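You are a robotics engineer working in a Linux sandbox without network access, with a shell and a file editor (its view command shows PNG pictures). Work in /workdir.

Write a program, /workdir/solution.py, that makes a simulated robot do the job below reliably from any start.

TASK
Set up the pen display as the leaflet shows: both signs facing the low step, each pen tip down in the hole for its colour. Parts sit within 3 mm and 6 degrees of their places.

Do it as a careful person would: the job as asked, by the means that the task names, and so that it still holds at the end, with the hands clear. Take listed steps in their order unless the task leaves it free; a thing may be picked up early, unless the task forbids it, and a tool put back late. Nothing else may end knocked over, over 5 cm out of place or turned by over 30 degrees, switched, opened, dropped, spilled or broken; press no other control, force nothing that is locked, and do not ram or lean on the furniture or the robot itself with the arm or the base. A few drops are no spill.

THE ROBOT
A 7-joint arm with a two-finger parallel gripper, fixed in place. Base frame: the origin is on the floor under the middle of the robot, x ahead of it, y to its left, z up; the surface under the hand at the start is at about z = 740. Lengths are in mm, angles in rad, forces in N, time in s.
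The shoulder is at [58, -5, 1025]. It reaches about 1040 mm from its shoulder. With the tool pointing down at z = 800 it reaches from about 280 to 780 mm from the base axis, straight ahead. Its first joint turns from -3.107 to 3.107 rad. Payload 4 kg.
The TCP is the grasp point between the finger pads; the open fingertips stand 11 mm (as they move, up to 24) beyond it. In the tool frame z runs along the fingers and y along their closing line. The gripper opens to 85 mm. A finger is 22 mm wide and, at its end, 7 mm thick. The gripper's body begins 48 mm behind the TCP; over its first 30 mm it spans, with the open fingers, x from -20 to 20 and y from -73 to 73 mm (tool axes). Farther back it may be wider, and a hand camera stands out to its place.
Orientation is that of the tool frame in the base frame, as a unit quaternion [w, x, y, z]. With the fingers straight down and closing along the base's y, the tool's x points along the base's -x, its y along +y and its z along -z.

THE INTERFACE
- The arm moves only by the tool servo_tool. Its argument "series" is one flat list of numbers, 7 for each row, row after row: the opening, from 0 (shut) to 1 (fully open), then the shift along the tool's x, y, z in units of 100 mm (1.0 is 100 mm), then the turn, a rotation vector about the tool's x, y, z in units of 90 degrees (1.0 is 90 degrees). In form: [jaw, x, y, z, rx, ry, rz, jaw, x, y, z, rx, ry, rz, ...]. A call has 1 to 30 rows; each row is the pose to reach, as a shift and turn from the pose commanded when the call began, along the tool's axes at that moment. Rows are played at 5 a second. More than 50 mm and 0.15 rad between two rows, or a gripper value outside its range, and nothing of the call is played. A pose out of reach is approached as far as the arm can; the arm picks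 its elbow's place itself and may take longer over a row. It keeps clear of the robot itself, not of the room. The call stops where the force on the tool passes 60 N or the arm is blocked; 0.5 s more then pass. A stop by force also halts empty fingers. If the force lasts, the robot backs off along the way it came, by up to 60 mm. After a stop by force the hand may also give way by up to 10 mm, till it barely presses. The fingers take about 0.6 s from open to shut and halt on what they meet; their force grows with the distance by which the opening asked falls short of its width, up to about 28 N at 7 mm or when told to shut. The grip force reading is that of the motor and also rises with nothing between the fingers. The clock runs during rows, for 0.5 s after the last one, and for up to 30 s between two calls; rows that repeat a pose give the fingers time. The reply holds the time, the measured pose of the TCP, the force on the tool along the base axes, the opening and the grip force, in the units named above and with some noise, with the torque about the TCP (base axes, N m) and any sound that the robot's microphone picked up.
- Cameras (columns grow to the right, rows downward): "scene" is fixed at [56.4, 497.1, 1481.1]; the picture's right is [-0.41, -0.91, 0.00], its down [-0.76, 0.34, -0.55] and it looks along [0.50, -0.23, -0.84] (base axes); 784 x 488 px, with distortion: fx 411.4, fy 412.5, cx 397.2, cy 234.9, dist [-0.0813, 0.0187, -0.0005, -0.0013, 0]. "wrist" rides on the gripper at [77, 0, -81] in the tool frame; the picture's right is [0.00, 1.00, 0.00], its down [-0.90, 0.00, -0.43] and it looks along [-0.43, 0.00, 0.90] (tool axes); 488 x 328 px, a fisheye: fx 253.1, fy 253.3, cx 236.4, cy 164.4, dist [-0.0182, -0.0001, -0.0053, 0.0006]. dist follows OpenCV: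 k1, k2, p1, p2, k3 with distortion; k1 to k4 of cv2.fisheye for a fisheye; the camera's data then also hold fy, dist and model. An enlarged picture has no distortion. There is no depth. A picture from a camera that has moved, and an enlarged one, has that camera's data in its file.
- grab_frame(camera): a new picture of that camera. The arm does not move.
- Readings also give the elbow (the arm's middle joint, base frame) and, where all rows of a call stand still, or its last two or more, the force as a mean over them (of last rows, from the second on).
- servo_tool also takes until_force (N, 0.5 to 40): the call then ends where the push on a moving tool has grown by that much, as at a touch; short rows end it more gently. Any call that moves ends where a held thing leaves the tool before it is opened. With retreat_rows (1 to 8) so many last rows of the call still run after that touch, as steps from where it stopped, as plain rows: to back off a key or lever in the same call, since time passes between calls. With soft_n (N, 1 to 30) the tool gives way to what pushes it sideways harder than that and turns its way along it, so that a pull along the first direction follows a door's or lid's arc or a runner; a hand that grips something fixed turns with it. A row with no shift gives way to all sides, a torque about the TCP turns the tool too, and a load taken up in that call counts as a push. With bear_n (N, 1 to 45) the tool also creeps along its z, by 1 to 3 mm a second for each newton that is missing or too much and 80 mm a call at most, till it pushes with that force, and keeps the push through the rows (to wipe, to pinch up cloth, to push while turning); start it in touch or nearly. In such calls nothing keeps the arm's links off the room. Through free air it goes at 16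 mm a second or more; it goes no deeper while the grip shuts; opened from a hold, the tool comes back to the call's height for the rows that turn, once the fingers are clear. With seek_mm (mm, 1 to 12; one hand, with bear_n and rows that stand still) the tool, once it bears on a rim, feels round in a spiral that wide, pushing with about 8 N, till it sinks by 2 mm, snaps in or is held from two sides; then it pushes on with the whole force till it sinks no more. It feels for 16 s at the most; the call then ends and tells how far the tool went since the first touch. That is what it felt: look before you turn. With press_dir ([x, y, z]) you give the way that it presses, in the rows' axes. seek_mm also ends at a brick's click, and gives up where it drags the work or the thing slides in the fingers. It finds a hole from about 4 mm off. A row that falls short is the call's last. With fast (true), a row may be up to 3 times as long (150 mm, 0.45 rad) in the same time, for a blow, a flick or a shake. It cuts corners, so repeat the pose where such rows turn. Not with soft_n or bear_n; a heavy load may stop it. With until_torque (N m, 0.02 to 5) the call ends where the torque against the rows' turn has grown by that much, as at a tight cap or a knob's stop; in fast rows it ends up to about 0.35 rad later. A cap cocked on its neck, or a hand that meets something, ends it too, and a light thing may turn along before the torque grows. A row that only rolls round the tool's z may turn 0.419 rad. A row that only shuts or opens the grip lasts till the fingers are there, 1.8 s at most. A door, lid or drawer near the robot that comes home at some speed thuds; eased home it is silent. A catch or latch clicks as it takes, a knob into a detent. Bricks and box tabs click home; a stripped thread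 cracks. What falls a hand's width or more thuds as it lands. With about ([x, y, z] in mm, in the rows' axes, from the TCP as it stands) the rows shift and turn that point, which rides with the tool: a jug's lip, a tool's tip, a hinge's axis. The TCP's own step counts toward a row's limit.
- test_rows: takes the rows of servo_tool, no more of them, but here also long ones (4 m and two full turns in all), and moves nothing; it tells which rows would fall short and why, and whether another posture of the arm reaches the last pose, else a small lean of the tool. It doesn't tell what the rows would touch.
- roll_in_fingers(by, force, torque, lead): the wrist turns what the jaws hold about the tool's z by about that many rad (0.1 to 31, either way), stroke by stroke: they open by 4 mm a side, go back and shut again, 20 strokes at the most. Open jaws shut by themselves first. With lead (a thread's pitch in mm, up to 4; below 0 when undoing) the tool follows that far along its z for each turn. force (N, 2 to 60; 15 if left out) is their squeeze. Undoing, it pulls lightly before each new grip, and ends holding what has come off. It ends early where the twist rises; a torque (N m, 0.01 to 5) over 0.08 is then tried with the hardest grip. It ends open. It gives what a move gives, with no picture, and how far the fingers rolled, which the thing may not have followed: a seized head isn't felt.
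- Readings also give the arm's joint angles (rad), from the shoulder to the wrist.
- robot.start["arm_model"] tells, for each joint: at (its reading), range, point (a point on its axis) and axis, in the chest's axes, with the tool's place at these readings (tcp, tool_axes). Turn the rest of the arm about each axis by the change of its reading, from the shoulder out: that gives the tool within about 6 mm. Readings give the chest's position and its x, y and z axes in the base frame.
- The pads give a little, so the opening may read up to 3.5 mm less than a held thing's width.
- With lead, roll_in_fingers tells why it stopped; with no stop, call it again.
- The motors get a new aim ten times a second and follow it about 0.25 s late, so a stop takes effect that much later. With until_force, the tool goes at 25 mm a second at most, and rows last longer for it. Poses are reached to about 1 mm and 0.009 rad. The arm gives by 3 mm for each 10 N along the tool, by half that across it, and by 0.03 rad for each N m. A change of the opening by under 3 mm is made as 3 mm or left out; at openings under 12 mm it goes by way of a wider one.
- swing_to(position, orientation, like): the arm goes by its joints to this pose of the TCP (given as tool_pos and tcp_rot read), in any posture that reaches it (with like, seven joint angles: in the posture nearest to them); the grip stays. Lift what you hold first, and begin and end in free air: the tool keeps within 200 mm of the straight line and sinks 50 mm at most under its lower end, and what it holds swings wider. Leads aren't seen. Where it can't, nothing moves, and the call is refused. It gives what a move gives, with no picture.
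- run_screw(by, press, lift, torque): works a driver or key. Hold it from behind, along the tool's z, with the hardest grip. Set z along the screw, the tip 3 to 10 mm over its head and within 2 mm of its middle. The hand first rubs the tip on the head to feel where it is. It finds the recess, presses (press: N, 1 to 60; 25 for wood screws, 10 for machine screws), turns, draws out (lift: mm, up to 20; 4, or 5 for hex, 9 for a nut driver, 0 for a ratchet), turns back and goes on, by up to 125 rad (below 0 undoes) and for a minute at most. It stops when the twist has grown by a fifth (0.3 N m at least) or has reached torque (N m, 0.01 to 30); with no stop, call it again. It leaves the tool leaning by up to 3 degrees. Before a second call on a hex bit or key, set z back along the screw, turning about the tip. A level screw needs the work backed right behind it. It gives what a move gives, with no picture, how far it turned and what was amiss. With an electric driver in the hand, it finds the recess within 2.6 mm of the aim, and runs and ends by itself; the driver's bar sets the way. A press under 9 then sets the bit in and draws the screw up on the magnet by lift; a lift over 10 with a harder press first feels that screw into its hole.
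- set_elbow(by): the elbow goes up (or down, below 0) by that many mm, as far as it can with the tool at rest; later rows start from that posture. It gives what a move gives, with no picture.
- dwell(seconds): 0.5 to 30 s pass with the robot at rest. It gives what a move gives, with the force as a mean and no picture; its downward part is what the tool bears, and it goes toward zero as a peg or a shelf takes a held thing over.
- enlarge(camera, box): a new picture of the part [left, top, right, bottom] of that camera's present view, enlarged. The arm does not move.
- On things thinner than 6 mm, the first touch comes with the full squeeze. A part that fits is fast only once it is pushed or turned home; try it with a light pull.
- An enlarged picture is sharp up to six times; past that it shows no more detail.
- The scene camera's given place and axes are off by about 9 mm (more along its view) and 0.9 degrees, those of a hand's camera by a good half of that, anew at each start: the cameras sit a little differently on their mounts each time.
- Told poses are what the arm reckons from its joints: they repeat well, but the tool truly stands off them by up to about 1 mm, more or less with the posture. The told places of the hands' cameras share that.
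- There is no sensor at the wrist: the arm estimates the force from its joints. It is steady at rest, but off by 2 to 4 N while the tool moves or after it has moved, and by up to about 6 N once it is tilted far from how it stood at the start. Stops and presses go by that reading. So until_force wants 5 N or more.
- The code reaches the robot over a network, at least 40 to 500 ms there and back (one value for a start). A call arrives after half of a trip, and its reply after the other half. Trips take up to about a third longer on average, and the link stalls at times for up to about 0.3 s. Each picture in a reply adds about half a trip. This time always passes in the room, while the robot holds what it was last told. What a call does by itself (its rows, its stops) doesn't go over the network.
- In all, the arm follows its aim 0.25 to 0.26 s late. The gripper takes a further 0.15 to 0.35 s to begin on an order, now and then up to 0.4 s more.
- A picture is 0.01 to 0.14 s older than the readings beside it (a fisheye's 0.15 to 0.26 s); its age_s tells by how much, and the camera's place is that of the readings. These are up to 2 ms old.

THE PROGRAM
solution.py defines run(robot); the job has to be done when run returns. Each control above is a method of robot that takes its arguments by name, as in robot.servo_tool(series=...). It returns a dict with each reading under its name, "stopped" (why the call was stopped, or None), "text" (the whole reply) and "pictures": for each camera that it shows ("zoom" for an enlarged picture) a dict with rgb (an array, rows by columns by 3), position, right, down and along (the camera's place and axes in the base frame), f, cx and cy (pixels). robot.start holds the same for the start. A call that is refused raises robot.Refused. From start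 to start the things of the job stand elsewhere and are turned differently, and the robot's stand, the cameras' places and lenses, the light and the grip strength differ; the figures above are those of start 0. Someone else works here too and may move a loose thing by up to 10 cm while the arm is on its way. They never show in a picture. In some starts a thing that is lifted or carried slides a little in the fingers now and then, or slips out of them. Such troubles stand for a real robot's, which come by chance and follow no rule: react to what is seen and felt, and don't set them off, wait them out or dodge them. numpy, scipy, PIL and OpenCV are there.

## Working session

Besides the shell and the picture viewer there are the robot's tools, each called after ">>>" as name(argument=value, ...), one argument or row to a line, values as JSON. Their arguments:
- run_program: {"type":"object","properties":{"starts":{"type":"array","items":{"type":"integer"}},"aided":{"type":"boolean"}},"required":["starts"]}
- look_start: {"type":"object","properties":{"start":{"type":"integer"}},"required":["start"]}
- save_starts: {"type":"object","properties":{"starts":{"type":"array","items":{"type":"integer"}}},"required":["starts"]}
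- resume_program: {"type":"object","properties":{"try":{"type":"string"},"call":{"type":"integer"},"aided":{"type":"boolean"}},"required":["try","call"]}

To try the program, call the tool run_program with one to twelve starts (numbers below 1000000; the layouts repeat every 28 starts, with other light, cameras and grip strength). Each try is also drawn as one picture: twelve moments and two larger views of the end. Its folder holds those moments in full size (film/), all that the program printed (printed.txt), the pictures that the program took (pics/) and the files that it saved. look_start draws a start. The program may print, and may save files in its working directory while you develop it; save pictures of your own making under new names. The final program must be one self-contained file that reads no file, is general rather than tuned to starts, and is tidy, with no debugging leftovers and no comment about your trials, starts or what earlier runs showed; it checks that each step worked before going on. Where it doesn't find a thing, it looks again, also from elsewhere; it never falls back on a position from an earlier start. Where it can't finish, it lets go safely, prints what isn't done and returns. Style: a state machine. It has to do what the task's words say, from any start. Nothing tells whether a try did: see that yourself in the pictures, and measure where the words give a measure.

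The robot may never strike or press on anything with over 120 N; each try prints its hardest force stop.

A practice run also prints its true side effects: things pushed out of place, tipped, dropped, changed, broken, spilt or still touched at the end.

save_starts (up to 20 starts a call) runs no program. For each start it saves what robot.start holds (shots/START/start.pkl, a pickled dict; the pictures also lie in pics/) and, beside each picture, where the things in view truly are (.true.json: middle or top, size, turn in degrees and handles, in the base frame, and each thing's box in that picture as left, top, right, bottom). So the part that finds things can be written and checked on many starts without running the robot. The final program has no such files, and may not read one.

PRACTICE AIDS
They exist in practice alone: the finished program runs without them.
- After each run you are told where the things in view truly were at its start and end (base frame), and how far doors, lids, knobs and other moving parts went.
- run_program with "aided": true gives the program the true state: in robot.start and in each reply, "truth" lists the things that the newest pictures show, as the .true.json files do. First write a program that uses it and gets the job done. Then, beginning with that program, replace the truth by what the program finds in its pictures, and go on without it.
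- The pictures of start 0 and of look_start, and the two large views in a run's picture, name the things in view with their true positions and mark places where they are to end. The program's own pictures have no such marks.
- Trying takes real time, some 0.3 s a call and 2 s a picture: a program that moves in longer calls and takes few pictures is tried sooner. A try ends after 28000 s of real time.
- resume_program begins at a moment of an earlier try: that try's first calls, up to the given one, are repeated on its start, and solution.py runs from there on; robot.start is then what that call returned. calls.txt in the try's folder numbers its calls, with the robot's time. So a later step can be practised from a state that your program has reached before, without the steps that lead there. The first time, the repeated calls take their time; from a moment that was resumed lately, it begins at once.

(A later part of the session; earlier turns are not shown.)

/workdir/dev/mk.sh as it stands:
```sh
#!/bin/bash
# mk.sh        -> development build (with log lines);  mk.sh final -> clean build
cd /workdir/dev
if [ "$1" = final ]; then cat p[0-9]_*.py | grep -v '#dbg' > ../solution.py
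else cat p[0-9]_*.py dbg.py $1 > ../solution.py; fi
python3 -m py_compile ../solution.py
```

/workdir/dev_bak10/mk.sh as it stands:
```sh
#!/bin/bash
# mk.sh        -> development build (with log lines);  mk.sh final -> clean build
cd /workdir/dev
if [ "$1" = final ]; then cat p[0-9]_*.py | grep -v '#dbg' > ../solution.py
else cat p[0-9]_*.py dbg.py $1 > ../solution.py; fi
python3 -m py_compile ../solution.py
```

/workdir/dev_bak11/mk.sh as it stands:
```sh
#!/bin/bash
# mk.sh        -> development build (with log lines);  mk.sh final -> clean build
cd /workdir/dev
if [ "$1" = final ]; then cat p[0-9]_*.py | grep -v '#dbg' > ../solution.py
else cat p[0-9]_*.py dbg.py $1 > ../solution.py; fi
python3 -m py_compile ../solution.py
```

>>> resume_program(
  try="055_start1018",
  call=494,
  aided=true,
)

```text
start 1018: the program ran to its end; ended at 1926 s after 200 calls; force stops 0; side effects: none; picture: runs/056_start1018/film.png
truly, at the start (base frame, mm): resin base middle [254.0, 414.0, 752.0], turned 10.0 degrees; stepped side middle [89.0, 745.0, 846.0], turned -50.0 degrees; stepped side middle [137.0, 687.0, 846.0], turned -50.0 degrees; riser block middle [185.0, 636.0, 777.0], turned 40.0 degrees; pen rail middle [12.0, 582.0, 770.0], turned -50.0 degrees; pen rail middle [55.0, 618.0, 770.0], turned -50.0 degrees; header sign middle [562.0, 305.0, 775.0], turned -49.0 degrees; price sign middle [513.0, 262.0, 766.0], turned -49.0 degrees; green click pen middle [445.0, 126.0, 830.0], turned -49.0 degrees; blue click pen middle [451.0, 211.0, 830.0], turned -49.0 degrees; purple click pen middle [368.0, 214.0, 830.0], turned -49.0 degrees; red click pen middle [492.0, 163.0, 830.0], turned -49.0 degrees; gold click pen middle [412.0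, 256.0, 830.0], turned -49.0 degrees; pink click pen middle [406.0, 171.0, 830.0], turned -49.0 degrees; pen and sign board middle [483.0, 236.0, 769.0], turned -49.0 degrees; pen display leaflet middle [502.0, 636.0, 873.0], turned -42.0 degrees
truly, at the end (base frame, mm): resin base middle [254.0, 414.0, 752.0], turned 10.0 degrees; stepped side middle [328.0, 428.0, 852.0], turned 10.0 degrees; stepped side middle [180.0, 403.0, 852.0], turned 10.0 degrees; riser block middle [250.0, 438.0, 777.0], turned 10.0 degrees; pen rail middle [257.0, 392.0, 816.0], turned -171.0 degrees; pen rail middle [250.0, 438.0, 848.0], turned -170.0 degrees; header sign middle [244.0, 470.0, 953.0], turned 10.0 degrees; price sign middle [263.0, 361.0, 784.0], turned 9.0 degrees; green click pen middle [209.0, 433.0, 862.0], turned -171.0 degrees; blue click pen middle [249.0, 440.0, 862.0], turned -171.0 degrees; purple click pen middle [287.0, 446.0, 862.0], turned -171.0 degrees; red click pen middle [217.0, 386.0, 830.0], turned -171.0 degrees; gold click pen middle [256.0, 394.0, 830.0], turned -171.0 degrees; pink click pen middle [296.0, 400.0, 830.0], turned -171.0 degrees; pen display leaflet middle [502.0, 636.0, 873.0], turned -42.0 degrees; stand parts board middle [96.0, 655.0, 753.0], turned -50.0 degrees
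The pen display is set up.
VERDICT ok t 1926
```

```bash
cd /workdir/dev && ./mk.sh final && python3 unused.py; grep -c -E "dbg|log\(" ../solution.py; awk 'length>120' ../solution.py | wc -l; wc -l ../solution.py; cp ../solution.py ../final_v2.py.txt; md5sum ../solution.py; diff ../final_v1.py.txt ../solution.py
```

```text
undefined set()
0
0
2034 ../solution.py
e31289d5d4c482fb72135d9ef07aabd3  ../solution.py
904c904,905
<     """Best is the grasp along a standing pen; the last ones are for a pen that leans toward its neighbours."""
---
>     """Best is the grasp along a standing pen. The last ones tip the hand away from what a pen stands or lies beside."""
>     rolled = [flat(0, 0, z, roll) for z in (30, 52, 75, 98, 120) for roll in (0.15, -0.15)]
908c909,910
<                for yaw in QUARTER_TURNS for lean in (0, 0.25, -0.25)])
---
>                for yaw in QUARTER_TURNS for lean in (0, 0.25, -0.25)]
>             + lying_grasps(rolled, (11, 19, 19), 5.4, [np.pi / 2], 22))
1482c1484
< TROUBLES_PER_PART, TROUBLES_IN_ALL = 20, 30
---
> TROUBLES_PER_PART, TROUBLES_IN_ALL = 30, 40
1552c1554
<         """Searches the views for the holder. Tells whether it is there."""
---
>         """Searches the views for the holder. Tells whether it is there, and not just another one that is like it."""
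1556c1558,1560
<         if fit.good(0.6, 100):
---
>         taken = [other.T for other in self.world.holders if self.surveyed and other is not holder]
>         found = fit.good(0.6, 100) and all(apart(fit.T, T)[0] > 100 for T in taken)
>         if found:
1558c1562
<         return fit.good(0.6, 100)
---
>         return found
1574c1578,1580
<         """Fits the holder and its load to a new picture. Returns that view, or None if the holder isn't there."""
---
>         """Fits the holder and its load to a new picture. Returns that view, or None if the holder isn't there.
> 
>         Less is asked where a part in the hand hides most of it."""
1580c1586
<         return view if fit.good(holder.least_share) or fit.blind else None
---
>         return view if fit.good(holder.least_share) or fit.blind or (fit.count < 70 and fit.share > 0.45) else None
```

>>> run_program(
  starts=[1023,1024,1025,1026,1027,1028,1029,1030,1031,1032,1033,1034],
  aided=false,
)

```text
start 1023: the program ran to its end; ended at 500 s after 181 calls; force stops 0; side effects: none; picture: runs/057_start1023/film.png
truly, at the start (base frame, mm): resin base middle [436.0, 457.0, 752.0], turned 36.0 degrees; stepped side middle [196.0, 758.0, 846.0], turned -49.0 degrees; stepped side middle [245.0, 701.0, 846.0], turned -49.0 degrees; riser block middle [294.0, 651.0, 777.0], turned 41.0 degrees; pen rail middle [121.0, 594.0, 770.0], turned -49.0 degrees; pen rail middle [164.0, 631.0, 770.0], turned -49.0 degrees; header sign middle [672.0, 346.0, 775.0], turned -45.0 degrees; price sign middle [626.0, 301.0, 766.0], turned -45.0 degrees; green click pen middle [568.0, 160.0, 830.0], turned -45.0 degrees; blue click pen middle [568.0, 245.0, 830.0], turned -45.0 degrees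; purple click pen middle [484.0, 242.0, 830.0], turned -45.0 degrees; red click pen middle [612.0, 200.0, 830.0], turned -45.0 degrees; gold click pen middle [526.0, 287.0, 830.0], turned -45.0 degrees; pink click pen middle [526.0, 202.0, 830.0], turned -45.0 degrees; stand parts board middle [203.0, 665.0, 753.0], turned -49.0 degrees
truly, at the end (base frame, mm): resin base middle [436.0, 457.0, 752.0], turned 36.0 degrees; stepped side middle [196.0, 758.0, 846.0], turned -49.0 degrees; stepped side middle [245.0, 701.0, 846.0], turned -49.0 degrees; riser block middle [294.0, 651.0, 777.0], turned 41.0 degrees; pen rail middle [121.0, 594.0, 770.0], turned -49.0 degrees; pen rail middle [164.0, 631.0, 770.0], turned -49.0 degrees; header sign middle [672.0, 346.0, 775.0], turned -45.0 degrees; price sign middle [626.0, 301.0, 766.0], turned -45.0 degrees; green click pen middle [568.0, 160.0, 830.0], turned -45.0 degrees; blue click pen middle [568.0, 245.0, 830.0], turned -45.0 degrees; purple click pen middle [484.0, 242.0, 830.0], turned -45.0 degrees; red click pen middle [612.0, 200.0, 830.0], turned -45.0 degrees; gold click pen middle [526.0, 287.0, 830.0], turned -45.0 degrees; pink click pen middle [526.0, 202.0, 830.0], turned -45.0 degrees; stand parts board middle [203.0, 665.0, 753.0], turned -49.0 degrees
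calibrate : the views of the base disagree
find_base : the base is nowhere to be seen
find_base : the base is nowhere to be seen
calibrate : the views of the base disagree
calibrate : the views of the base disagree
find_base : the base is nowhere to be seen
find_base : the base is nowhere to be seen
calibrate : the views of the base disagree
find_base : the base is nowhere to be seen
find_base : the base is nowhere to be seen
Not done: left side, right side, riser, low rail, high rail, price sign, header sign, green pen, blue pen, purple pen, red pen, gold pen, pink pen

start 1024: the program ran to its end; ended at 775 s after 328 calls; force stops 0; side effects: none; picture: runs/057_start1024/film.png
truly, at the start (base frame, mm): resin base middle [442.0, 33.0, 752.0], turned -177.0 degrees; stepped side middle [528.0, 398.0, 846.0], turned -91.0 degrees; stepped side middle [527.0, 323.0, 846.0], turned -91.0 degrees; riser block middle [533.0, 215.0, 777.0], turned -82.0 degrees; pen rail middle [363.0, 326.0, 770.0], turned -91.0 degrees; pen rail middle [420.0, 325.0, 770.0], turned -91.0 degrees; header sign middle [596.0, -288.0, 775.0], turned -98.0 degrees; price sign middle [532.0, -279.0, 766.0], turned -98.0 degrees; green click pen middle [385.0, -319.0, 830.0], turned -98.0 degrees; blue click pen middle [453.0, -267.0, 830.0], turned -98.0 degrees; purple click pen middle [400.0, -202.0, 830.0], turned -98.0 degrees; red click pen middle [443.0, -329.0, 830.0], turned -98.0 degrees; gold click pen middle [460.0, -208.0, 830.0], turned -98.0 degrees; pink click pen middle [393.0, -259.0, 830.0], turned -98.0 degrees; pen and sign board middle [492.0, -274.0, 769.0], turned -98.0 degrees
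truly, at the end (base frame, mm): resin base middle [442.0, 33.0, 752.0], turned -177.0 degrees; stepped side middle [367.0, 28.0, 852.0], turned -177.0 degrees; stepped side middle [517.0, 37.0, 852.0], turned -177.0 degrees; riser block middle [444.0, 10.0, 777.0], turned -177.0 degrees; pen rail middle [441.0, 55.0, 816.0], turned -177.0 degrees; pen rail middle [444.0, 9.0, 848.0], turned -177.0 degrees; header sign middle [445.0, -23.0, 953.0], turned -177.0 degrees; price sign middle [439.0, 87.0, 784.0], turned -177.0 degrees; green click pen middle [485.0, 10.0, 862.0], turned 4.0 degrees; blue click pen middle [445.0, 10.0, 862.0], turned 4.0 degrees; purple click pen middle [403.0, 5.0, 862.0], turned 4.0 degrees; red click pen middle [483.0, 59.0, 830.0], turned 4.0 degrees; gold click pen middle [442.0, 54.0, 830.0], turned 3.0 degrees; pink click pen middle [400.0, 51.0, 830.0], turned 3.0 degrees; pen display leaflet middle [784.0, -20.0, 873.0], turned -88.0 degrees
The pen display is set up.

start 1025: the program ran to its end; ended at 1268 s after 486 calls; force stops 0; side effects: none; picture: runs/057_start1025/film.png
truly, at the start (base frame, mm): resin base middle [406.0, 406.0, 752.0], turned 142.0 degrees; stepped side middle [157.0, 691.0, 846.0], turned -70.0 degrees; stepped side middle [182.0, 620.0, 846.0], turned -70.0 degrees; riser block middle [194.0, 546.0, 777.0], turned -163.0 degrees; pen rail middle [27.0, 565.0, 770.0], turned -70.0 degrees; pen rail middle [81.0, 584.0, 770.0], turned -70.0 degrees; header sign middle [636.0, 240.0, 775.0], turned -45.0 degrees; price sign middle [590.0, 194.0, 766.0], turned -45.0 degrees; green click pen middle [533.0, 54.0, 830.0], turned -45.0 degrees; blue click pen middle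 [533.0, 138.0, 830.0], turned -45.0 degrees; purple click pen middle [449.0, 136.0, 830.0], turned -45.0 degrees; red click pen middle [576.0, 94.0, 830.0], turned -45.0 degrees; gold click pen middle [490.0, 181.0, 830.0], turned -45.0 degrees; pink click pen middle [490.0, 96.0, 830.0], turned -45.0 degrees; pen and sign board middle [562.0, 166.0, 769.0], turned -45.0 degrees
truly, at the end (base frame, mm): resin base middle [406.0, 406.0, 752.0], turned 142.0 degrees; stepped side middle [346.0, 452.0, 852.0], turned 142.0 degrees; stepped side middle [464.0, 359.0, 852.0], turned 142.0 degrees; riser block middle [391.0, 387.0, 777.0], turned 142.0 degrees; pen rail middle [418.0, 423.0, 816.0], turned 142.0 degrees; pen rail middle [390.0, 387.0, 848.0], turned 142.0 degrees; header sign middle [370.0, 361.0, 953.0], turned 142.0 degrees; price sign middle [438.0, 449.0, 784.0], turned 142.0 degrees; green click pen middle [422.0, 361.0, 862.0], turned -38.0 degrees; blue click pen middle [388.0, 387.0, 862.0], turned -38.0 degrees; purple click pen middle [357.0, 411.0, 862.0], turned -38.0 degrees; red click pen middle [448.0, 398.0, 830.0], turned -38.0 degrees; gold click pen middle [416.0, 423.0, 830.0], turned -38.0 degrees; pink click pen middle [385.0, 448.0, 830.0], turned -38.0 degrees; pen display leaflet middle [548.0, 632.0, 873.0], turned -39.0 degrees
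carry high rail: the fingers are empty
carry header sign: the fingers are empty
carry header sign: the fingers are empty
The pen display is set up.

start 1026: the program ran to its end; ended at 705 s after 343 calls; force stops 0; side effects: none; picture: runs/057_start1026/film.png
truly, at the start (base frame, mm): resin base middle [295.0, 482.0, 752.0], turned -147.0 degrees; stepped side middle [82.0, 725.0, 846.0], turned -45.0 degrees; stepped side middle [135.0, 672.0, 846.0], turned -45.0 degrees; riser block middle [187.0, 626.0, 777.0], turned 45.0 degrees; pen rail middle [19.0, 556.0, 770.0], turned -45.0 degrees; pen rail middle [59.0, 597.0, 770.0], turned -45.0 degrees; header sign middle [593.0, 329.0, 775.0], turned -53.0 degrees; price sign middle [541.0, 290.0, 766.0], turned -53.0 degrees; green click pen middle [464.0, 159.0, 830.0], turned -53.0 degrees; blue click pen middle [476.0, 243.0, 830.0], turned -53.0 degrees; purple click pen middle [393.0, 252.0, 830.0], turned -53.0 degrees; red click pen middle [513.0, 193.0, 830.0], turned -53.0 degrees; gold click pen middle [440.0, 291.0, 830.0], turned -53.0 degrees; pink click pen middle [428.0, 207.0, 830.0], turned -53.0 degrees; pen and sign board middle [509.0, 266.0, 769.0], turned -53.0 degrees
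truly, at the end (base frame, mm): resin base middle [295.0, 482.0, 752.0], turned -147.0 degrees; stepped side middle [232.0, 441.0, 852.0], turned -147.0 degrees; stepped side middle [358.0, 522.0, 852.0], turned -147.0 degrees; riser block middle [308.0, 462.0, 777.0], turned 32.0 degrees; pen rail middle [282.0, 501.0, 816.0], turned -147.0 degrees; pen rail middle [307.0, 462.0, 848.0], turned -147.0 degrees; header sign middle [326.0, 435.0, 953.0], turned -147.0 degrees; price sign middle [265.0, 527.0, 784.0], turned -147.0 degrees; green click pen middle [343.0, 484.0, 862.0], turned 33.0 degrees; blue click pen middle [305.0, 463.0, 862.0], turned 33.0 degrees; purple click pen middle [272.0, 442.0, 862.0], turned 33.0 degrees; red click pen middle [315.0, 521.0, 830.0], turned 32.0 degrees; gold click pen middle [281.0, 500.0, 830.0], turned 32.0 degrees; pink click pen middle [250.0, 479.0, 830.0], turned 33.0 degrees; pen display leaflet middle [522.0, 683.0, 873.0], turned -44.0 degrees; stand parts board middle [95.0, 633.0, 753.0], turned -45.0 degrees
calibrate : the views of the base disagree
The pen display is set up.

start 1027: the program ran to its end; ended at 744 s after 341 calls; force stops 0; side effects: none; picture: runs/057_start1027/film.png
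truly, at the start (base frame, mm): resin base middle [370.0, 368.0, 752.0], turned -53.0 degrees; stepped side middle [147.0, 635.0, 846.0], turned -43.0 degrees; stepped side middle [202.0, 583.0, 846.0], turned -43.0 degrees; riser block middle [255.0, 538.0, 777.0], turned 47.0 degrees; pen rail middle [89.0, 464.0, 770.0], turned -43.0 degrees; pen rail middle [128.0, 505.0, 770.0], turned -43.0 degrees; header sign middle [660.0, 238.0, 775.0], turned -51.0 degrees; price sign middle [609.0, 197.0, 766.0], turned -51.0 degrees; green click pen middle [537.0, 64.0, 830.0], turned -51.0 degrees; blue click pen middle [546.0, 148.0, 830.0], turned -51.0 degrees; purple click pen middle [462.0, 155.0, 830.0], turned -51.0 degrees; red click pen middle [584.0, 99.0, 830.0], turned -51.0 degrees; gold click pen middle [508.0, 195.0, 830.0], turned -51.0 degrees; pink click pen middle [499.0, 110.0, 830.0], turned -51.0 degrees; pen and sign board middle [578.0, 172.0, 769.0], turned -51.0 degrees
truly, at the end (base frame, mm): resin base middle [370.0, 368.0, 752.0], turned -53.0 degrees; stepped side middle [416.0, 309.0, 852.0], turned -53.0 degrees; stepped side middle [326.0, 429.0, 852.0], turned -53.0 degrees; riser block middle [389.0, 383.0, 777.0], turned 127.0 degrees; pen rail middle [352.0, 355.0, 816.0], turned -53.0 degrees; pen rail middle [389.0, 383.0, 848.0], turned -53.0 degrees; header sign middle [416.0, 403.0, 953.0], turned -53.0 degrees; price sign middle [327.0, 336.0, 784.0], turned -53.0 degrees; green click pen middle [364.0, 414.0, 862.0], turned 127.0 degrees; blue click pen middle [390.0, 384.0, 862.0], turned 127.0 degrees; purple click pen middle [413.0, 352.0, 862.0], turned 127.0 degrees; red click pen middle [328.0, 385.0, 830.0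], turned 127.0 degrees; gold click pen middle [350.0, 355.0, 830.0], turned 127.0 degrees; pink click pen middle [377.0, 324.0, 830.0], turned 127.0 degrees; pen display leaflet middle [628.0, 535.0, 873.0], turned -48.0 degrees; stand parts board middle [163.0, 542.0, 753.0], turned -43.0 degrees
The pen display is set up.

start 1028: the program ran to its end; ended at 724 s after 339 calls; force stops 0; side effects: none; picture: runs/057_start1028/film.png
truly, at the start (base frame, mm): resin base middle [425.0, 399.0, 752.0], turned -139.0 degrees; stepped side middle [210.0, 689.0, 846.0], turned -27.0 degrees; stepped side middle [277.0, 655.0, 846.0], turned -27.0 degrees; riser block middle [341.0, 627.0, 777.0], turned 63.0 degrees; pen rail middle [203.0, 509.0, 770.0], turned -27.0 degrees; pen rail middle [229.0, 560.0, 770.0], turned -27.0 degrees; header sign middle [679.0, 324.0, 775.0], turned -41.0 degrees; price sign middle [636.0, 275.0, 766.0], turned -41.0 degrees; green click pen middle [588.0, 130.0, 830.0], turned -41.0 degrees; blue click pen middle [582.0, 215.0, 830.0], turned -41.0 degrees; purple click pen middle [499.0, 207.0, 830.0], turned -41.0 degrees; red click pen middle [629.0, 173.0, 830.0], turned -41.0 degrees; gold click pen middle [537.0, 255.0, 830.0], turned -41.0 degrees; pink click pen middle [543.0, 170.0, 830.0], turned -41.0 degrees; pen and sign board middle [610.0, 245.0, 769.0], turned -41.0 degrees
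truly, at the end (base frame, mm): resin base middle [425.0, 399.0, 752.0], turned -139.0 degrees; stepped side middle [369.0, 349.0, 852.0], turned -139.0 degrees; stepped side middle [483.0, 447.0, 852.0], turned -139.0 degrees; riser block middle [441.0, 381.0, 777.0], turned 41.0 degrees; pen rail middle [411.0, 415.0, 816.0], turned -139.0 degrees; pen rail middle [441.0, 381.0, 848.0], turned -139.0 degrees; header sign middle [463.0, 356.0, 953.0], turned -139.0 degrees; price sign middle [390.0, 440.0, 784.0], turned -139.0 degrees; green click pen middle [471.0, 409.0, 862.0], turned 41.0 degrees; blue click pen middle [439.0, 381.0, 862.0], turned 42.0 degrees; purple click pen middle [409.0, 355.0, 862.0], turned 41.0 degrees; red click pen middle [440.0, 442.0, 830.0], turned 41.0 degrees; gold click pen middle [411.0, 417.0, 830.0], turned 41.0 degrees; pink click pen middle [380.0, 390.0, 830.0], turned 41.0 degrees; pen and sign board middle [610.0, 245.0, 769.0], turned -41.0 degrees; stand parts board middle [252.0, 605.0, 753.0], turned -27.0 degrees
The pen display is set up.

start 1029: the program ran to its end; ended at 1307 s after 578 calls; force stops 0; side effects: none; picture: runs/057_start1029/film.png
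truly, at the start (base frame, mm): resin base middle [483.0, 320.0, 752.0], turned 33.0 degrees; stepped side middle [218.0, 581.0, 846.0], turned -48.0 degrees; stepped side middle [269.0, 526.0, 846.0], turned -48.0 degrees; riser block middle [367.0, 466.0, 777.0], turned 171.0 degrees; pen rail middle [147.0, 415.0, 770.0], turned -48.0 degrees; pen rail middle [190.0, 454.0, 770.0], turned -48.0 degrees; header sign middle [708.0, 169.0, 775.0], turned -50.0 degrees; price sign middle [658.0, 127.0, 766.0], turned -50.0 degrees; green click pen middle [589.0, -8.0, 830.0], turned -50.0 degrees; blue click pen middle [596.0, 76.0, 830.0], turned -50.0 degrees; purple click pen middle [512.0, 81.0, 830.0], turned -50.0 degrees; red click pen middle [636.0, 28.0, 830.0], turned -50.0 degrees; gold click pen middle [557.0, 122.0, 830.0], turned -50.0 degrees; pink click pen middle [550.0, 38.0, 830.0], turned -50.0 degrees; pen and sign board middle [628.0, 101.0, 769.0], turned -50.0 degrees
truly, at the end (base frame, mm): resin base middle [483.0, 320.0, 752.0], turned 33.0 degrees; stepped side middle [546.0, 361.0, 852.0], turned 33.0 degrees; stepped side middle [419.0, 281.0, 852.0], turned 33.0 degrees; riser block middle [470.0, 341.0, 777.0], turned -147.0 degrees; pen rail middle [495.0, 302.0, 816.0], turned -148.0 degrees; pen rail middle [470.0, 341.0, 848.0], turned -148.0 degrees; header sign middle [453.0, 369.0, 953.0], turned 32.0 degrees; price sign middle [512.0, 275.0, 784.0], turned 32.0 degrees; green click pen middle [437.0, 321.0, 862.0], turned -148.0 degrees; blue click pen middle [468.0, 341.0, 862.0], turned -147.0 degrees; purple click pen middle [504.0, 364.0, 862.0], turned -148.0 degrees; red click pen middle [459.0, 281.0, 830.0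], turned -148.0 degrees; gold click pen middle [493.0, 303.0, 830.0], turned -147.0 degrees; pink click pen middle [528.0, 325.0, 830.0], turned -148.0 degrees; pen display leaflet middle [719.0, 444.0, 873.0], turned -46.0 degrees; pen and sign board middle [627.0, 101.0, 769.0], turned -50.0 degrees
carry riser: the fingers are empty
carry price sign: the fingers are empty
carry header sign: the fingers are empty
The pen display is set up.

start 1030: the program ran to its end; ended at 1144 s after 474 calls; force stops 0; side effects: none; picture: runs/057_start1030/film.png
truly, at the start (base frame, mm): resin base middle [476.0, 323.0, 752.0], turned -31.0 degrees; stepped side middle [191.0, 563.0, 846.0], turned -41.0 degrees; stepped side middle [248.0, 513.0, 846.0], turned -41.0 degrees; riser block middle [303.0, 470.0, 777.0], turned 49.0 degrees; pen rail middle [140.0, 390.0, 770.0], turned -41.0 degrees; pen rail middle [177.0, 433.0, 770.0], turned -41.0 degrees; header sign middle [704.0, 157.0, 775.0], turned -47.0 degrees; price sign middle [657.0, 113.0, 766.0], turned -47.0 degrees; green click pen middle [595.0, -26.0, 830.0], turned -47.0 degrees; blue click pen middle [597.0, 59.0, 830.0], turned -47.0 degrees; purple click pen middle [514.0, 59.0, 830.0], turned -47.0 degrees; red click pen middle [639.0, 13.0, 830.0], turned -47.0 degrees; gold click pen middle [556.0, 103.0, 830.0], turned -47.0 degrees; pink click pen middle [553.0, 18.0, 830.0], turned -47.0 degrees; pen and sign board middle [628.0, 86.0, 769.0], turned -47.0 degrees
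truly, at the end (base frame, mm): resin base middle [476.0, 323.0, 752.0], turned -31.0 degrees; stepped side middle [540.0, 285.0, 852.0], turned -31.0 degrees; stepped side middle [412.0, 363.0, 852.0], turned -31.0 degrees; riser block middle [488.0, 344.0, 777.0], turned -31.0 degrees; pen rail middle [465.0, 305.0, 816.0], turned 149.0 degrees; pen rail middle [488.0, 344.0, 848.0], turned 149.0 degrees; header sign middle [506.0, 372.0, 953.0], turned -32.0 degrees; price sign middle [448.0, 277.0, 784.0], turned -32.0 degrees; green click pen middle [452.0, 364.0, 862.0], turned -122.0 degrees; blue click pen middle [488.0, 346.0, 862.0], turned 148.0 degrees; purple click pen middle [524.0, 323.0, 862.0], turned 149.0 degrees; red click pen middle [432.0, 327.0, 830.0], turned 148.0 degrees; gold click pen middle [466.0, 306.0, 830.0], turned 148.0 degrees; pink click pen middle [500.0, 285.0, 830.0], turned 148.0 degrees; pen display leaflet middle [612.0, 543.0, 873.0], turned -38.0 degrees
carry riser: the fingers are empty
carry price sign: the fingers are empty
The pen display is set up.

start 1031: the program ran to its end; ended at 734 s after 367 calls; force stops 0; side effects: none; picture: runs/057_start1031/film.png
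truly, at the start (base frame, mm): resin base middle [432.0, 329.0, 752.0], turned -132.0 degrees; stepped side middle [238.0, 635.0, 846.0], turned -47.0 degrees; stepped side middle [289.0, 580.0, 846.0], turned -47.0 degrees; riser block middle [382.0, 514.0, 777.0], turned 143.0 degrees; pen rail middle [168.0, 469.0, 770.0], turned -47.0 degrees; pen rail middle [210.0, 507.0, 770.0], turned -47.0 degrees; header sign middle [740.0, 261.0, 775.0], turned -49.0 degrees; price sign middle [691.0, 218.0, 766.0], turned -49.0 degrees; green click pen middle [624.0, 81.0, 830.0], turned -49.0 degrees; blue click pen middle [630.0, 166.0, 830.0], turned -49.0 degrees; purple click pen middle [546.0, 169.0, 830.0], turned -49.0 degrees; red click pen middle [671.0, 118.0, 830.0], turned -49.0 degrees; gold click pen middle [590.0, 211.0, 830.0], turned -49.0 degrees; pink click pen middle [585.0, 126.0, 830.0], turned -49.0 degrees; stand parts board middle [248.0, 542.0, 753.0], turned -47.0 degrees
truly, at the end (base frame, mm): resin base middle [432.0, 329.0, 752.0], turned -132.0 degrees; stepped side middle [382.0, 274.0, 852.0], turned -132.0 degrees; stepped side middle [483.0, 385.0, 852.0], turned -132.0 degrees; riser block middle [450.0, 313.0, 777.0], turned 48.0 degrees; pen rail middle [416.0, 344.0, 816.0], turned -132.0 degrees; pen rail middle [449.0, 314.0, 848.0], turned -132.0 degrees; header sign middle [474.0, 292.0, 953.0], turned -132.0 degrees; price sign middle [392.0, 366.0, 784.0], turned -132.0 degrees; green click pen middle [476.0, 341.0, 862.0], turned 47.0 degrees; blue click pen middle [450.0, 312.0, 862.0], turned 48.0 degrees; purple click pen middle [422.0, 282.0, 862.0], turned 48.0 degrees; red click pen middle [443.0, 372.0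, 830.0], turned 48.0 degrees; gold click pen middle [414.0, 344.0, 830.0], turned 48.0 degrees; pink click pen middle [387.0, 315.0, 830.0], turned 48.0 degrees; pen and sign board middle [661.0, 191.0, 769.0], turned -49.0 degrees
The pen display is set up.

start 1032: the program ran to its end; ended at 811 s after 339 calls; force stops 0; side effects: none; picture: runs/057_start1032/film.png
truly, at the start (base frame, mm): resin base middle [432.0, 359.0, 752.0], turned -120.0 degrees; stepped side middle [183.0, 623.0, 846.0], turned -44.0 degrees; stepped side middle [237.0, 571.0, 846.0], turned -44.0 degrees; riser block middle [290.0, 525.0, 777.0], turned 46.0 degrees; pen rail middle [123.0, 453.0, 770.0], turned -44.0 degrees; pen rail middle [163.0, 494.0, 770.0], turned -44.0 degrees; header sign middle [697.0, 224.0, 775.0], turned -50.0 degrees; price sign middle [647.0, 182.0, 766.0], turned -50.0 degrees; green click pen middle [578.0, 46.0, 830.0], turned -50.0 degrees; blue click pen middle [585.0, 131.0, 830.0], turned -50.0 degrees; purple click pen middle [501.0, 136.0, 830.0], turned -50.0 degrees; red click pen middle [625.0, 83.0, 830.0], turned -50.0 degrees; gold click pen middle [546.0, 177.0, 830.0], turned -50.0 degrees; pink click pen middle [539.0, 92.0, 830.0], turned -50.0 degrees; pen and sign board middle [617.0, 156.0, 769.0], turned -50.0 degrees; pen display leaflet middle [677.0, 515.0, 873.0], turned -40.0 degrees
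truly, at the end (base frame, mm): resin base middle [432.0, 359.0, 752.0], turned -120.0 degrees; stepped side middle [395.0, 294.0, 852.0], turned -120.0 degrees; stepped side middle [470.0, 424.0, 852.0], turned -120.0 degrees; riser block middle [453.0, 348.0, 777.0], turned 60.0 degrees; pen rail middle [413.0, 370.0, 816.0], turned -120.0 degrees; pen rail middle [452.0, 348.0, 848.0], turned -120.0 degrees; header sign middle [482.0, 331.0, 953.0], turned -120.0 degrees; price sign middle [386.0, 387.0, 784.0], turned -120.0 degrees; green click pen middle [470.0, 382.0, 862.0], turned 60.0 degrees; blue click pen middle [454.0, 348.0, 862.0], turned 60.0 degrees; purple click pen middle [431.0, 313.0, 862.0], turned 60.0 degrees; red click pen middle [431.0, 404.0, 830.0], turned 60.0 degrees; gold click pen middle [415.0, 371.0, 830.0], turned 60.0 degrees; pink click pen middle [393.0, 337.0, 830.0], turned 60.0 degrees; pen display leaflet middle [677.0, 515.0, 873.0], turned -40.0 degrees; pen and sign board middle [617.0, 156.0, 769.0], turned -50.0 degrees
The pen display is set up.

start 1033: the program ran to its end; ended at 696 s after 336 calls; force stops 0; side effects: none; picture: runs/057_start1033/film.png
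truly, at the start (base frame, mm): resin base middle [358.0, 274.0, 752.0], turned 48.0 degrees; stepped side middle [203.0, 629.0, 846.0], turned -57.0 degrees; stepped side middle [244.0, 566.0, 846.0], turned -57.0 degrees; riser block middle [286.0, 510.0, 777.0], turned 33.0 degrees; pen rail middle [107.0, 476.0, 770.0], turned -57.0 degrees; pen rail middle [155.0, 508.0, 770.0], turned -57.0 degrees; header sign middle [700.0, 231.0, 775.0], turned -48.0 degrees; price sign middle [652.0, 188.0, 766.0], turned -48.0 degrees; green click pen middle [586.0, 50.0, 830.0], turned -48.0 degrees; blue click pen middle [591.0, 135.0, 830.0], turned -48.0 degrees; purple click pen middle [507.0, 137.0, 830.0], turned -48.0 degrees; red click pen middle [632.0, 88.0, 830.0], turned -48.0 degrees; gold click pen middle [551.0, 180.0, 830.0], turned -48.0 degrees; pink click pen middle [546.0, 95.0, 830.0], turned -48.0 degrees; pen and sign board middle [622.0, 161.0, 769.0], turned -48.0 degrees; stand parts board middle [197.0, 536.0, 753.0], turned -57.0 degrees
truly, at the end (base frame, mm): resin base middle [358.0, 274.0, 752.0], turned 48.0 degrees; stepped side middle [407.0, 331.0, 852.0], turned 48.0 degrees; stepped side middle [306.0, 220.0, 852.0], turned 48.0 degrees; riser block middle [340.0, 291.0, 777.0], turned 48.0 degrees; pen rail middle [374.0, 260.0, 816.0], turned -132.0 degrees; pen rail middle [339.0, 291.0, 848.0], turned -132.0 degrees; header sign middle [316.0, 313.0, 953.0], turned 48.0 degrees; price sign middle [397.0, 238.0, 784.0], turned 48.0 degrees; green click pen middle [310.0, 261.0, 862.0], turned -133.0 degrees; blue click pen middle [339.0, 293.0, 862.0], turned -132.0 degrees; purple click pen middle [365.0, 321.0, 862.0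], turned -132.0 degrees; red click pen middle [345.0, 231.0, 830.0], turned -132.0 degrees; gold click pen middle [374.0, 262.0, 830.0], turned -132.0 degrees; pink click pen middle [400.0, 291.0, 830.0], turned -132.0 degrees; pen and sign board middle [621.0, 161.0, 769.0], turned -48.0 degrees
The pen display is set up.

start 1034: the program ran to its end; ended at 736 s after 338 calls; force stops 0; side effects: none; picture: runs/057_start1034/film.png
truly, at the start (base frame, mm): resin base middle [413.0, 279.0, 752.0], turned 45.0 degrees; stepped side middle [251.0, 660.0, 846.0], turned -65.0 degrees; stepped side middle [283.0, 592.0, 846.0], turned -65.0 degrees; riser block middle [305.0, 476.0, 777.0], turned 85.0 degrees; pen rail middle [135.0, 522.0, 770.0], turned -65.0 degrees; pen rail middle [186.0, 546.0, 770.0], turned -65.0 degrees; header sign middle [699.0, 234.0, 775.0], turned -50.0 degrees; price sign middle [650.0, 192.0, 766.0], turned -50.0 degrees; green click pen middle [580.0, 56.0, 830.0], turned -50.0 degrees; blue click pen middle [587.0, 141.0, 830.0], turned -50.0 degrees; purple click pen middle [504.0, 146.0, 830.0], turned -50.0 degrees; red click pen middle [627.0, 93.0, 830.0], turned -50.0 degrees; gold click pen middle [549.0, 187.0, 830.0], turned -50.0 degrees; pink click pen middle [541.0, 102.0, 830.0], turned -50.0 degrees; pen and sign board middle [619.0, 166.0, 769.0], turned -50.0 degrees; pen display leaflet middle [712.0, 570.0, 873.0], turned -43.0 degrees
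truly, at the end (base frame, mm): resin base middle [413.0, 279.0, 752.0], turned 45.0 degrees; stepped side middle [465.0, 334.0, 852.0], turned 45.0 degrees; stepped side middle [359.0, 227.0, 852.0], turned 45.0 degrees; riser block middle [396.0, 297.0, 777.0], turned 45.0 degrees; pen rail middle [428.0, 264.0, 816.0], turned -135.0 degrees; pen rail middle [395.0, 296.0, 848.0], turned -135.0 degrees; header sign middle [372.0, 320.0, 953.0], turned 45.0 degrees; price sign middle [451.0, 242.0, 784.0], turned 45.0 degrees; green click pen middle [365.0, 268.0, 862.0], turned -135.0 degrees; blue click pen middle [393.0, 296.0, 862.0], turned -135.0 degrees; purple click pen middle [425.0, 325.0, 862.0], turned -135.0 degrees; red click pen middle [400.0, 235.0, 830.0], turned -135.0 degrees; gold click pen middle [426.0, 264.0, 830.0], turned -135.0 degrees; pink click pen middle [455.0, 293.0, 830.0], turned -135.0 degrees; pen and sign board middle [619.0, 166.0, 769.0], turned -50.0 degrees
carry riser: the fingers are empty
The pen display is set up.
```

```bash
cd /workdir/runs/057_start1023; ls; ls pics | head -80 | tr '\n' ' '; cat calls.txt | head -30; cd /workdir/dev; cat off.py; cat mont.py; head -2 b53.txt; cat meas.py
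```

```text
calls.txt
film
film.png
pics
printed.txt
solution.py
000_scene.json 000_scene.png 000_wrist.json 000_wrist.png 004_wrist.json 004_wrist.png 007_wrist.json 007_wrist.png 008_zoom.json 008_zoom.png 011_wrist.json 011_wrist.png 012_zoom.json 012_zoom.png 018_wrist.json 018_wrist.png 021_wrist.json 021_wrist.png 024_wrist.json 024_wrist.png 028_wrist.json 028_wrist.png 032_wrist.json 032_wrist.png 038_wrist.json 038_wrist.png 043_wrist.json 043_wrist.png 046_wrist.json 046_wrist.png 050_wrist.json 050_wrist.png 054_wrist.json 054_wrist.png 060_wrist.json 060_wrist.png 063_wrist.json 063_wrist.png 068_wrist.json 068_wrist.png 069_zoom.json 069_zoom.png 074_wrist.json 074_wrist.png 075_zoom.json 075_zoom.png 082_wrist.json 082_wrist.png 087_wrist.json 087_wrist.png 090_wrist.json 090_wrist.png 093_wrist.json 093_wrist.png 099_wrist.json 099_wrist.png 100_zoom.json 100_zoom.png 105_wrist.json 105_wrist.png 106_zoom.json 106_zoom.png 113_wrist.json 113_wrist.png 117_wrist.json 117_wrist.png 120_wrist.json 120_wrist.png 123_wrist.json 123_wrist.png 127_wrist.json 127_wrist.png 132_wrist.json 132_wrist.png 137_wrist.json 137_wrist.png 139_wrist.json 139_wrist.png 143_wrist.json 143_wrist.png 1 4.6 s servo_tool
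2 6.7 s servo_tool
3 6.9 s grab_frame
4 14.9 s servo_tool
5 15.1 s grab_frame
6 15.4 s enlarge
7 22.2 s servo_tool
8 22.4 s grab_frame
9 22.7 s enlarge
10 26.4 s servo_tool
11 28.4 s servo_tool
12 29.7 s servo_tool
13 33.0 s servo_tool
14 33.2 s grab_frame
15 41.4 s servo_tool
16 41.6 s grab_frame
17 49.3 s servo_tool
18 49.4 s grab_frame
19 56.8 s servo_tool
20 58.7 s servo_tool
21 58.9 s grab_frame
22 66.1 s servo_tool
23 68.2 s servo_tool
24 68.3 s grab_frame
25 72.5 s servo_tool
26 74.4 s servo_tool
27 75.7 s servo_tool
28 77.2 s servo_tool
29 77.3 s grab_frame
30 84.5 s servo_tool
# offline helpers
import sys, json, pickle, glob, os, time
sys.path.insert(0,'/workdir/dev')
src=''.join(open(f).read() for f in sorted(glob.glob('/workdir/dev/p[0-9]_*.py')))
exec(compile(src,'core','exec'))
np.set_printoptions(precision=3,suppress=True,linewidth=170)
def told(p):
    T=np.eye(4); T[:3,:3]=Rotation.from_matrix(np.array([p['right'],p['down'],p['along']]).T).as_matrix(); T[:3,3]=p['position']; return T
s_,c_=0.4308,0.9024
M0=np.eye(4); M0[:3,:3]=Rotation.from_matrix(np.array([[0,1,0],[-c_,0,-s_],[-s_,0,c_]]).T).as_matrix(); M0[:3,3]=[77.2,0,-81.4]
def loadpic(f):
    p=json.load(open(f[:-4]+'.json')); p['rgb']=cv2.imread(f)[:,:,::-1].copy(); return p
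def wview(p,mount=None,width=85):
    if isinstance(p,str): p=loadpic(p)
    return View(p,told(p)@inv(M0),M0.copy() if mount is None else mount,width)
def sview(p):
    if isinstance(p,str): p=loadpic(p)
    return View(p,np.eye(4),told(p))
def draw(view,items,others=(),sc=2):
    im=cv2.resize(view.rgb.astype(np.uint8),None,fx=sc,fy=sc,interpolation=cv2.INTER_CUBIC)
    for shape,T in items:
        o,w,_,pts=edge_terms(shape,T,view,others,1.5)
        u=view.pixels(apply(T,pts))
        for (x,y),ok in zip(u,(abs(o)<0.9)&(w>0.2)):
            cv2.circle(im,(int(((x+.5)*sc-.5)*16),int(((y+.5)*sc-.5)*16)),14,(0,255,0) if ok else (255,0,0),-1,cv2.LINE_AA,4)
    return im
def save(ims,nc=3,f='/workdir/dev/a.png'):
    H=max(i.shape[0] for i in ims); W=max(i.shape[1] for i in ims); nr=(len(ims)+nc-1)//nc
    M=np.zeros((H*nr,W*nc,3),np.uint8)
    for k,i in enumerate(ims):
        r,c=divmod(k,nc); M[r*H:r*H+i.shape[0],c*W:c*W+i.shape[1]]=i
    cv2.imwrite(f,M[:,:,::-1])
def truth(i):
    T={}
    for c in ('scene','wrist'):
        for t in json.load(open(f'/workdir/shots/{i}/pics/000_{c}.true.json'))['things']: T[(t['name'],tuple(t['centre']))]=t
    return list(T.values())
def log(*a): print(*a)
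def true_world(i,arm):
    W=World(arm); L=truth(i); T={t['name']:t for t in L}
    P=lambda t,z:flat(*t['centre'][:2],z,np.radians(t['yaw']))
    W.base.set(P(T['resin base'],764))
    if 'stand parts board' in T: W.parts_board.set(P(T['stand parts board'],758))
    else:
        S=[t for t in L if t['name']=='stepped side']; c=np.mean([t['centre'] for t in S],0)
        W.parts_board.set(flat(*c[:2],758,np.radians(S[0]['yaw']))@shift(37.5*(len(S)>1),-56,0))
    if 'pen and sign board' in T: W.pen_board.set(P(T['pen and sign board'],758))
    elif 'header sign' in T: W.pen_board.set(P(T['header sign'],758)@shift(0,-105,0))
    else: return None
    W.riser.set(P(T['riser block'],758))
    return W
def run_mount(run):
    for l in open(f'/workdir/runs/{run}/log.txt'):
        if 'residual' in l:
            d=np.array(l[l.rindex('[')+1:l.rindex(']')].split(),float)
            b=np.array(l[l.index('[')+1:l.index(']')].split(),float)
            st=json.load(open(f'/workdir/runs/{run}/pics/000_wrist.json'))
            return M0@untwist(d),untwist(b)
class _R: pass
def load_job(run, t, name=''):
    """the job's state as saved nearest before time t"""
    import os
    g={}; 
    src=open('/workdir/dev/hooks.py').read(); exec(src[src.index('def _shared'):src.rindex('def resume')], globals())
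    r=_R(); r.start=pickle.load(open('/workdir/shots/0/start.pkl','rb')); job=Job(r)
    fs=sorted(glob.glob(f'/workdir/runs/{run}/states/*{name}.pkl')); f=[f for f in fs if float(os.path.basename(f).split('_')[0])<=t+0.06][-1]
    load_state(job,f); job.arm.T=job.arm.aim; return job
def zooms(run):
    times=[float(l.split()[1]) for l in open(f'/workdir/runs/{run}/calls.txt') if 'enlarge' in l]
    return list(zip(times,sorted(glob.glob(f'/workdir/runs/{run}/pics/*_zoom.png'), key=lambda f:int(f.split('/')[-1].split('_')[0]))))
def jview(job,f,width):
    p=loadpic(f); p['rgb']=p['rgb']/job.eyes.white; return View(p,camera_pose(p)@inv(job.eyes.told_mount),job.eyes.mount,width)
def state_times(run,name):
    return [float(os.path.basename(f).split('_')[0]) for f in sorted(glob.glob(f'/workdir/runs/{run}/states/*_{name}.pkl'))]
def wides(run):
    times=[float(l.split()[1]) for l in open(f'/workdir/runs/{run}/calls.txt') if 'grab_frame' in l]
    files=sorted(glob.glob(f'/workdir/runs/{run}/pics/*_wrist.png')+glob.glob(f'/workdir/runs/{run}/pics/*_scene.png'), key=lambda f:int(f.split('/')[-1].split('_')[0]))[2:]
    return list(zip(times,files))
import pickle, numpy as np, cv2, json
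for g in range(0,28,6):
    ims=[]
    for i in range(g,g+6):
        if i<28:
            s=pickle.load(open(f'shots/{i}/start.pkl','rb'))
            im=s['pictures']['scene']['rgb'].copy()
            im=cv2.resize(im,(784,488))
            cv2.putText(im,str(i),(10,30),0,1,(255,0,0),2)
        else: im=np.zeros((488,784,3),np.uint8)
        ims.append(im)
    M=np.vstack([np.hstack(ims[k:k+2]) for k in (0,2,4)])
    cv2.imwrite(f'dev/m{g}.png',M[:,:,::-1])
for i in range(28):
    s=pickle.load(open(f'shots/{i}/start.pkl','rb'))
    p=s['pictures']['scene']
    print(i,s['tool_pos'],s['tcp_rot'],p['position'],p['rgb'].shape,p['f'],p['model'], s['pictures']['wrist']['rgb'].shape, s['pictures']['wrist']['f'])
1000|425 399 -139|369 349 852 -139|482 447 852 -139|441 381 777 41|411 416 816 -139|440 381 848 -139|463 356 953 -139|390 440 784 -139|468 407 862|440 383 862|410 356 862|442 441 830|413 416 830|381 388 830
1001|483 320 33|546 361 852 33|419 280 852 33|470 341 777 -148|495 302 816 -148|470 340 848 -147|452 368 953 33|512 275 784 33|437 321 862|470 338 862|503 363 862|459 280 830|493 302 830|528 324 830
import numpy as np, sys
# start: base(x,y,yaw), side, side, riser, low, high, header, price (x,y,z,yaw), six pens (x,y,z)
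D={}
for line in open(sys.argv[1]):
    k,*v=line.split('|')
    if v: D[k.strip()]=[np.array(p.split(),float) for p in v]
W=dict(sideA=(75,0,852),sideB=(-75,0,852),riser=(0,24,777),low=(0,-22,816),high=(0,24,848),header=(0,57,953),price=(0,-54,784),
       green=(-40,24,862),blue=(0,24,862),purple=(40,24,862),red=(-40,-22,830),gold=(0,-22,830),pink=(40,-22,830))
for k,(b,*ps) in D.items():
    a=np.radians(b[2]); R=np.array([[np.cos(a),np.sin(a)],[-np.sin(a),np.cos(a)]]); d=[];ang=[]
    for (n,w),p in zip(W.items(),ps):
        l=R@(p[:2]-b[:2])
        if n.startswith('side'): l[0]=abs(l[0]); w=(75,1,852)
        d.append(np.linalg.norm(np.r_[l,p[2]]-w))
        if len(p)>3:
            per=180 if n in('riser','low','high') else 360
            ang.append(abs((p[3]-b[2]+per/2)%per-per/2))
    print(k,'parts max %.1f mm %.0f deg'%(max(d[:7]),max(ang)),'pens',np.round(d[7:],1))
```

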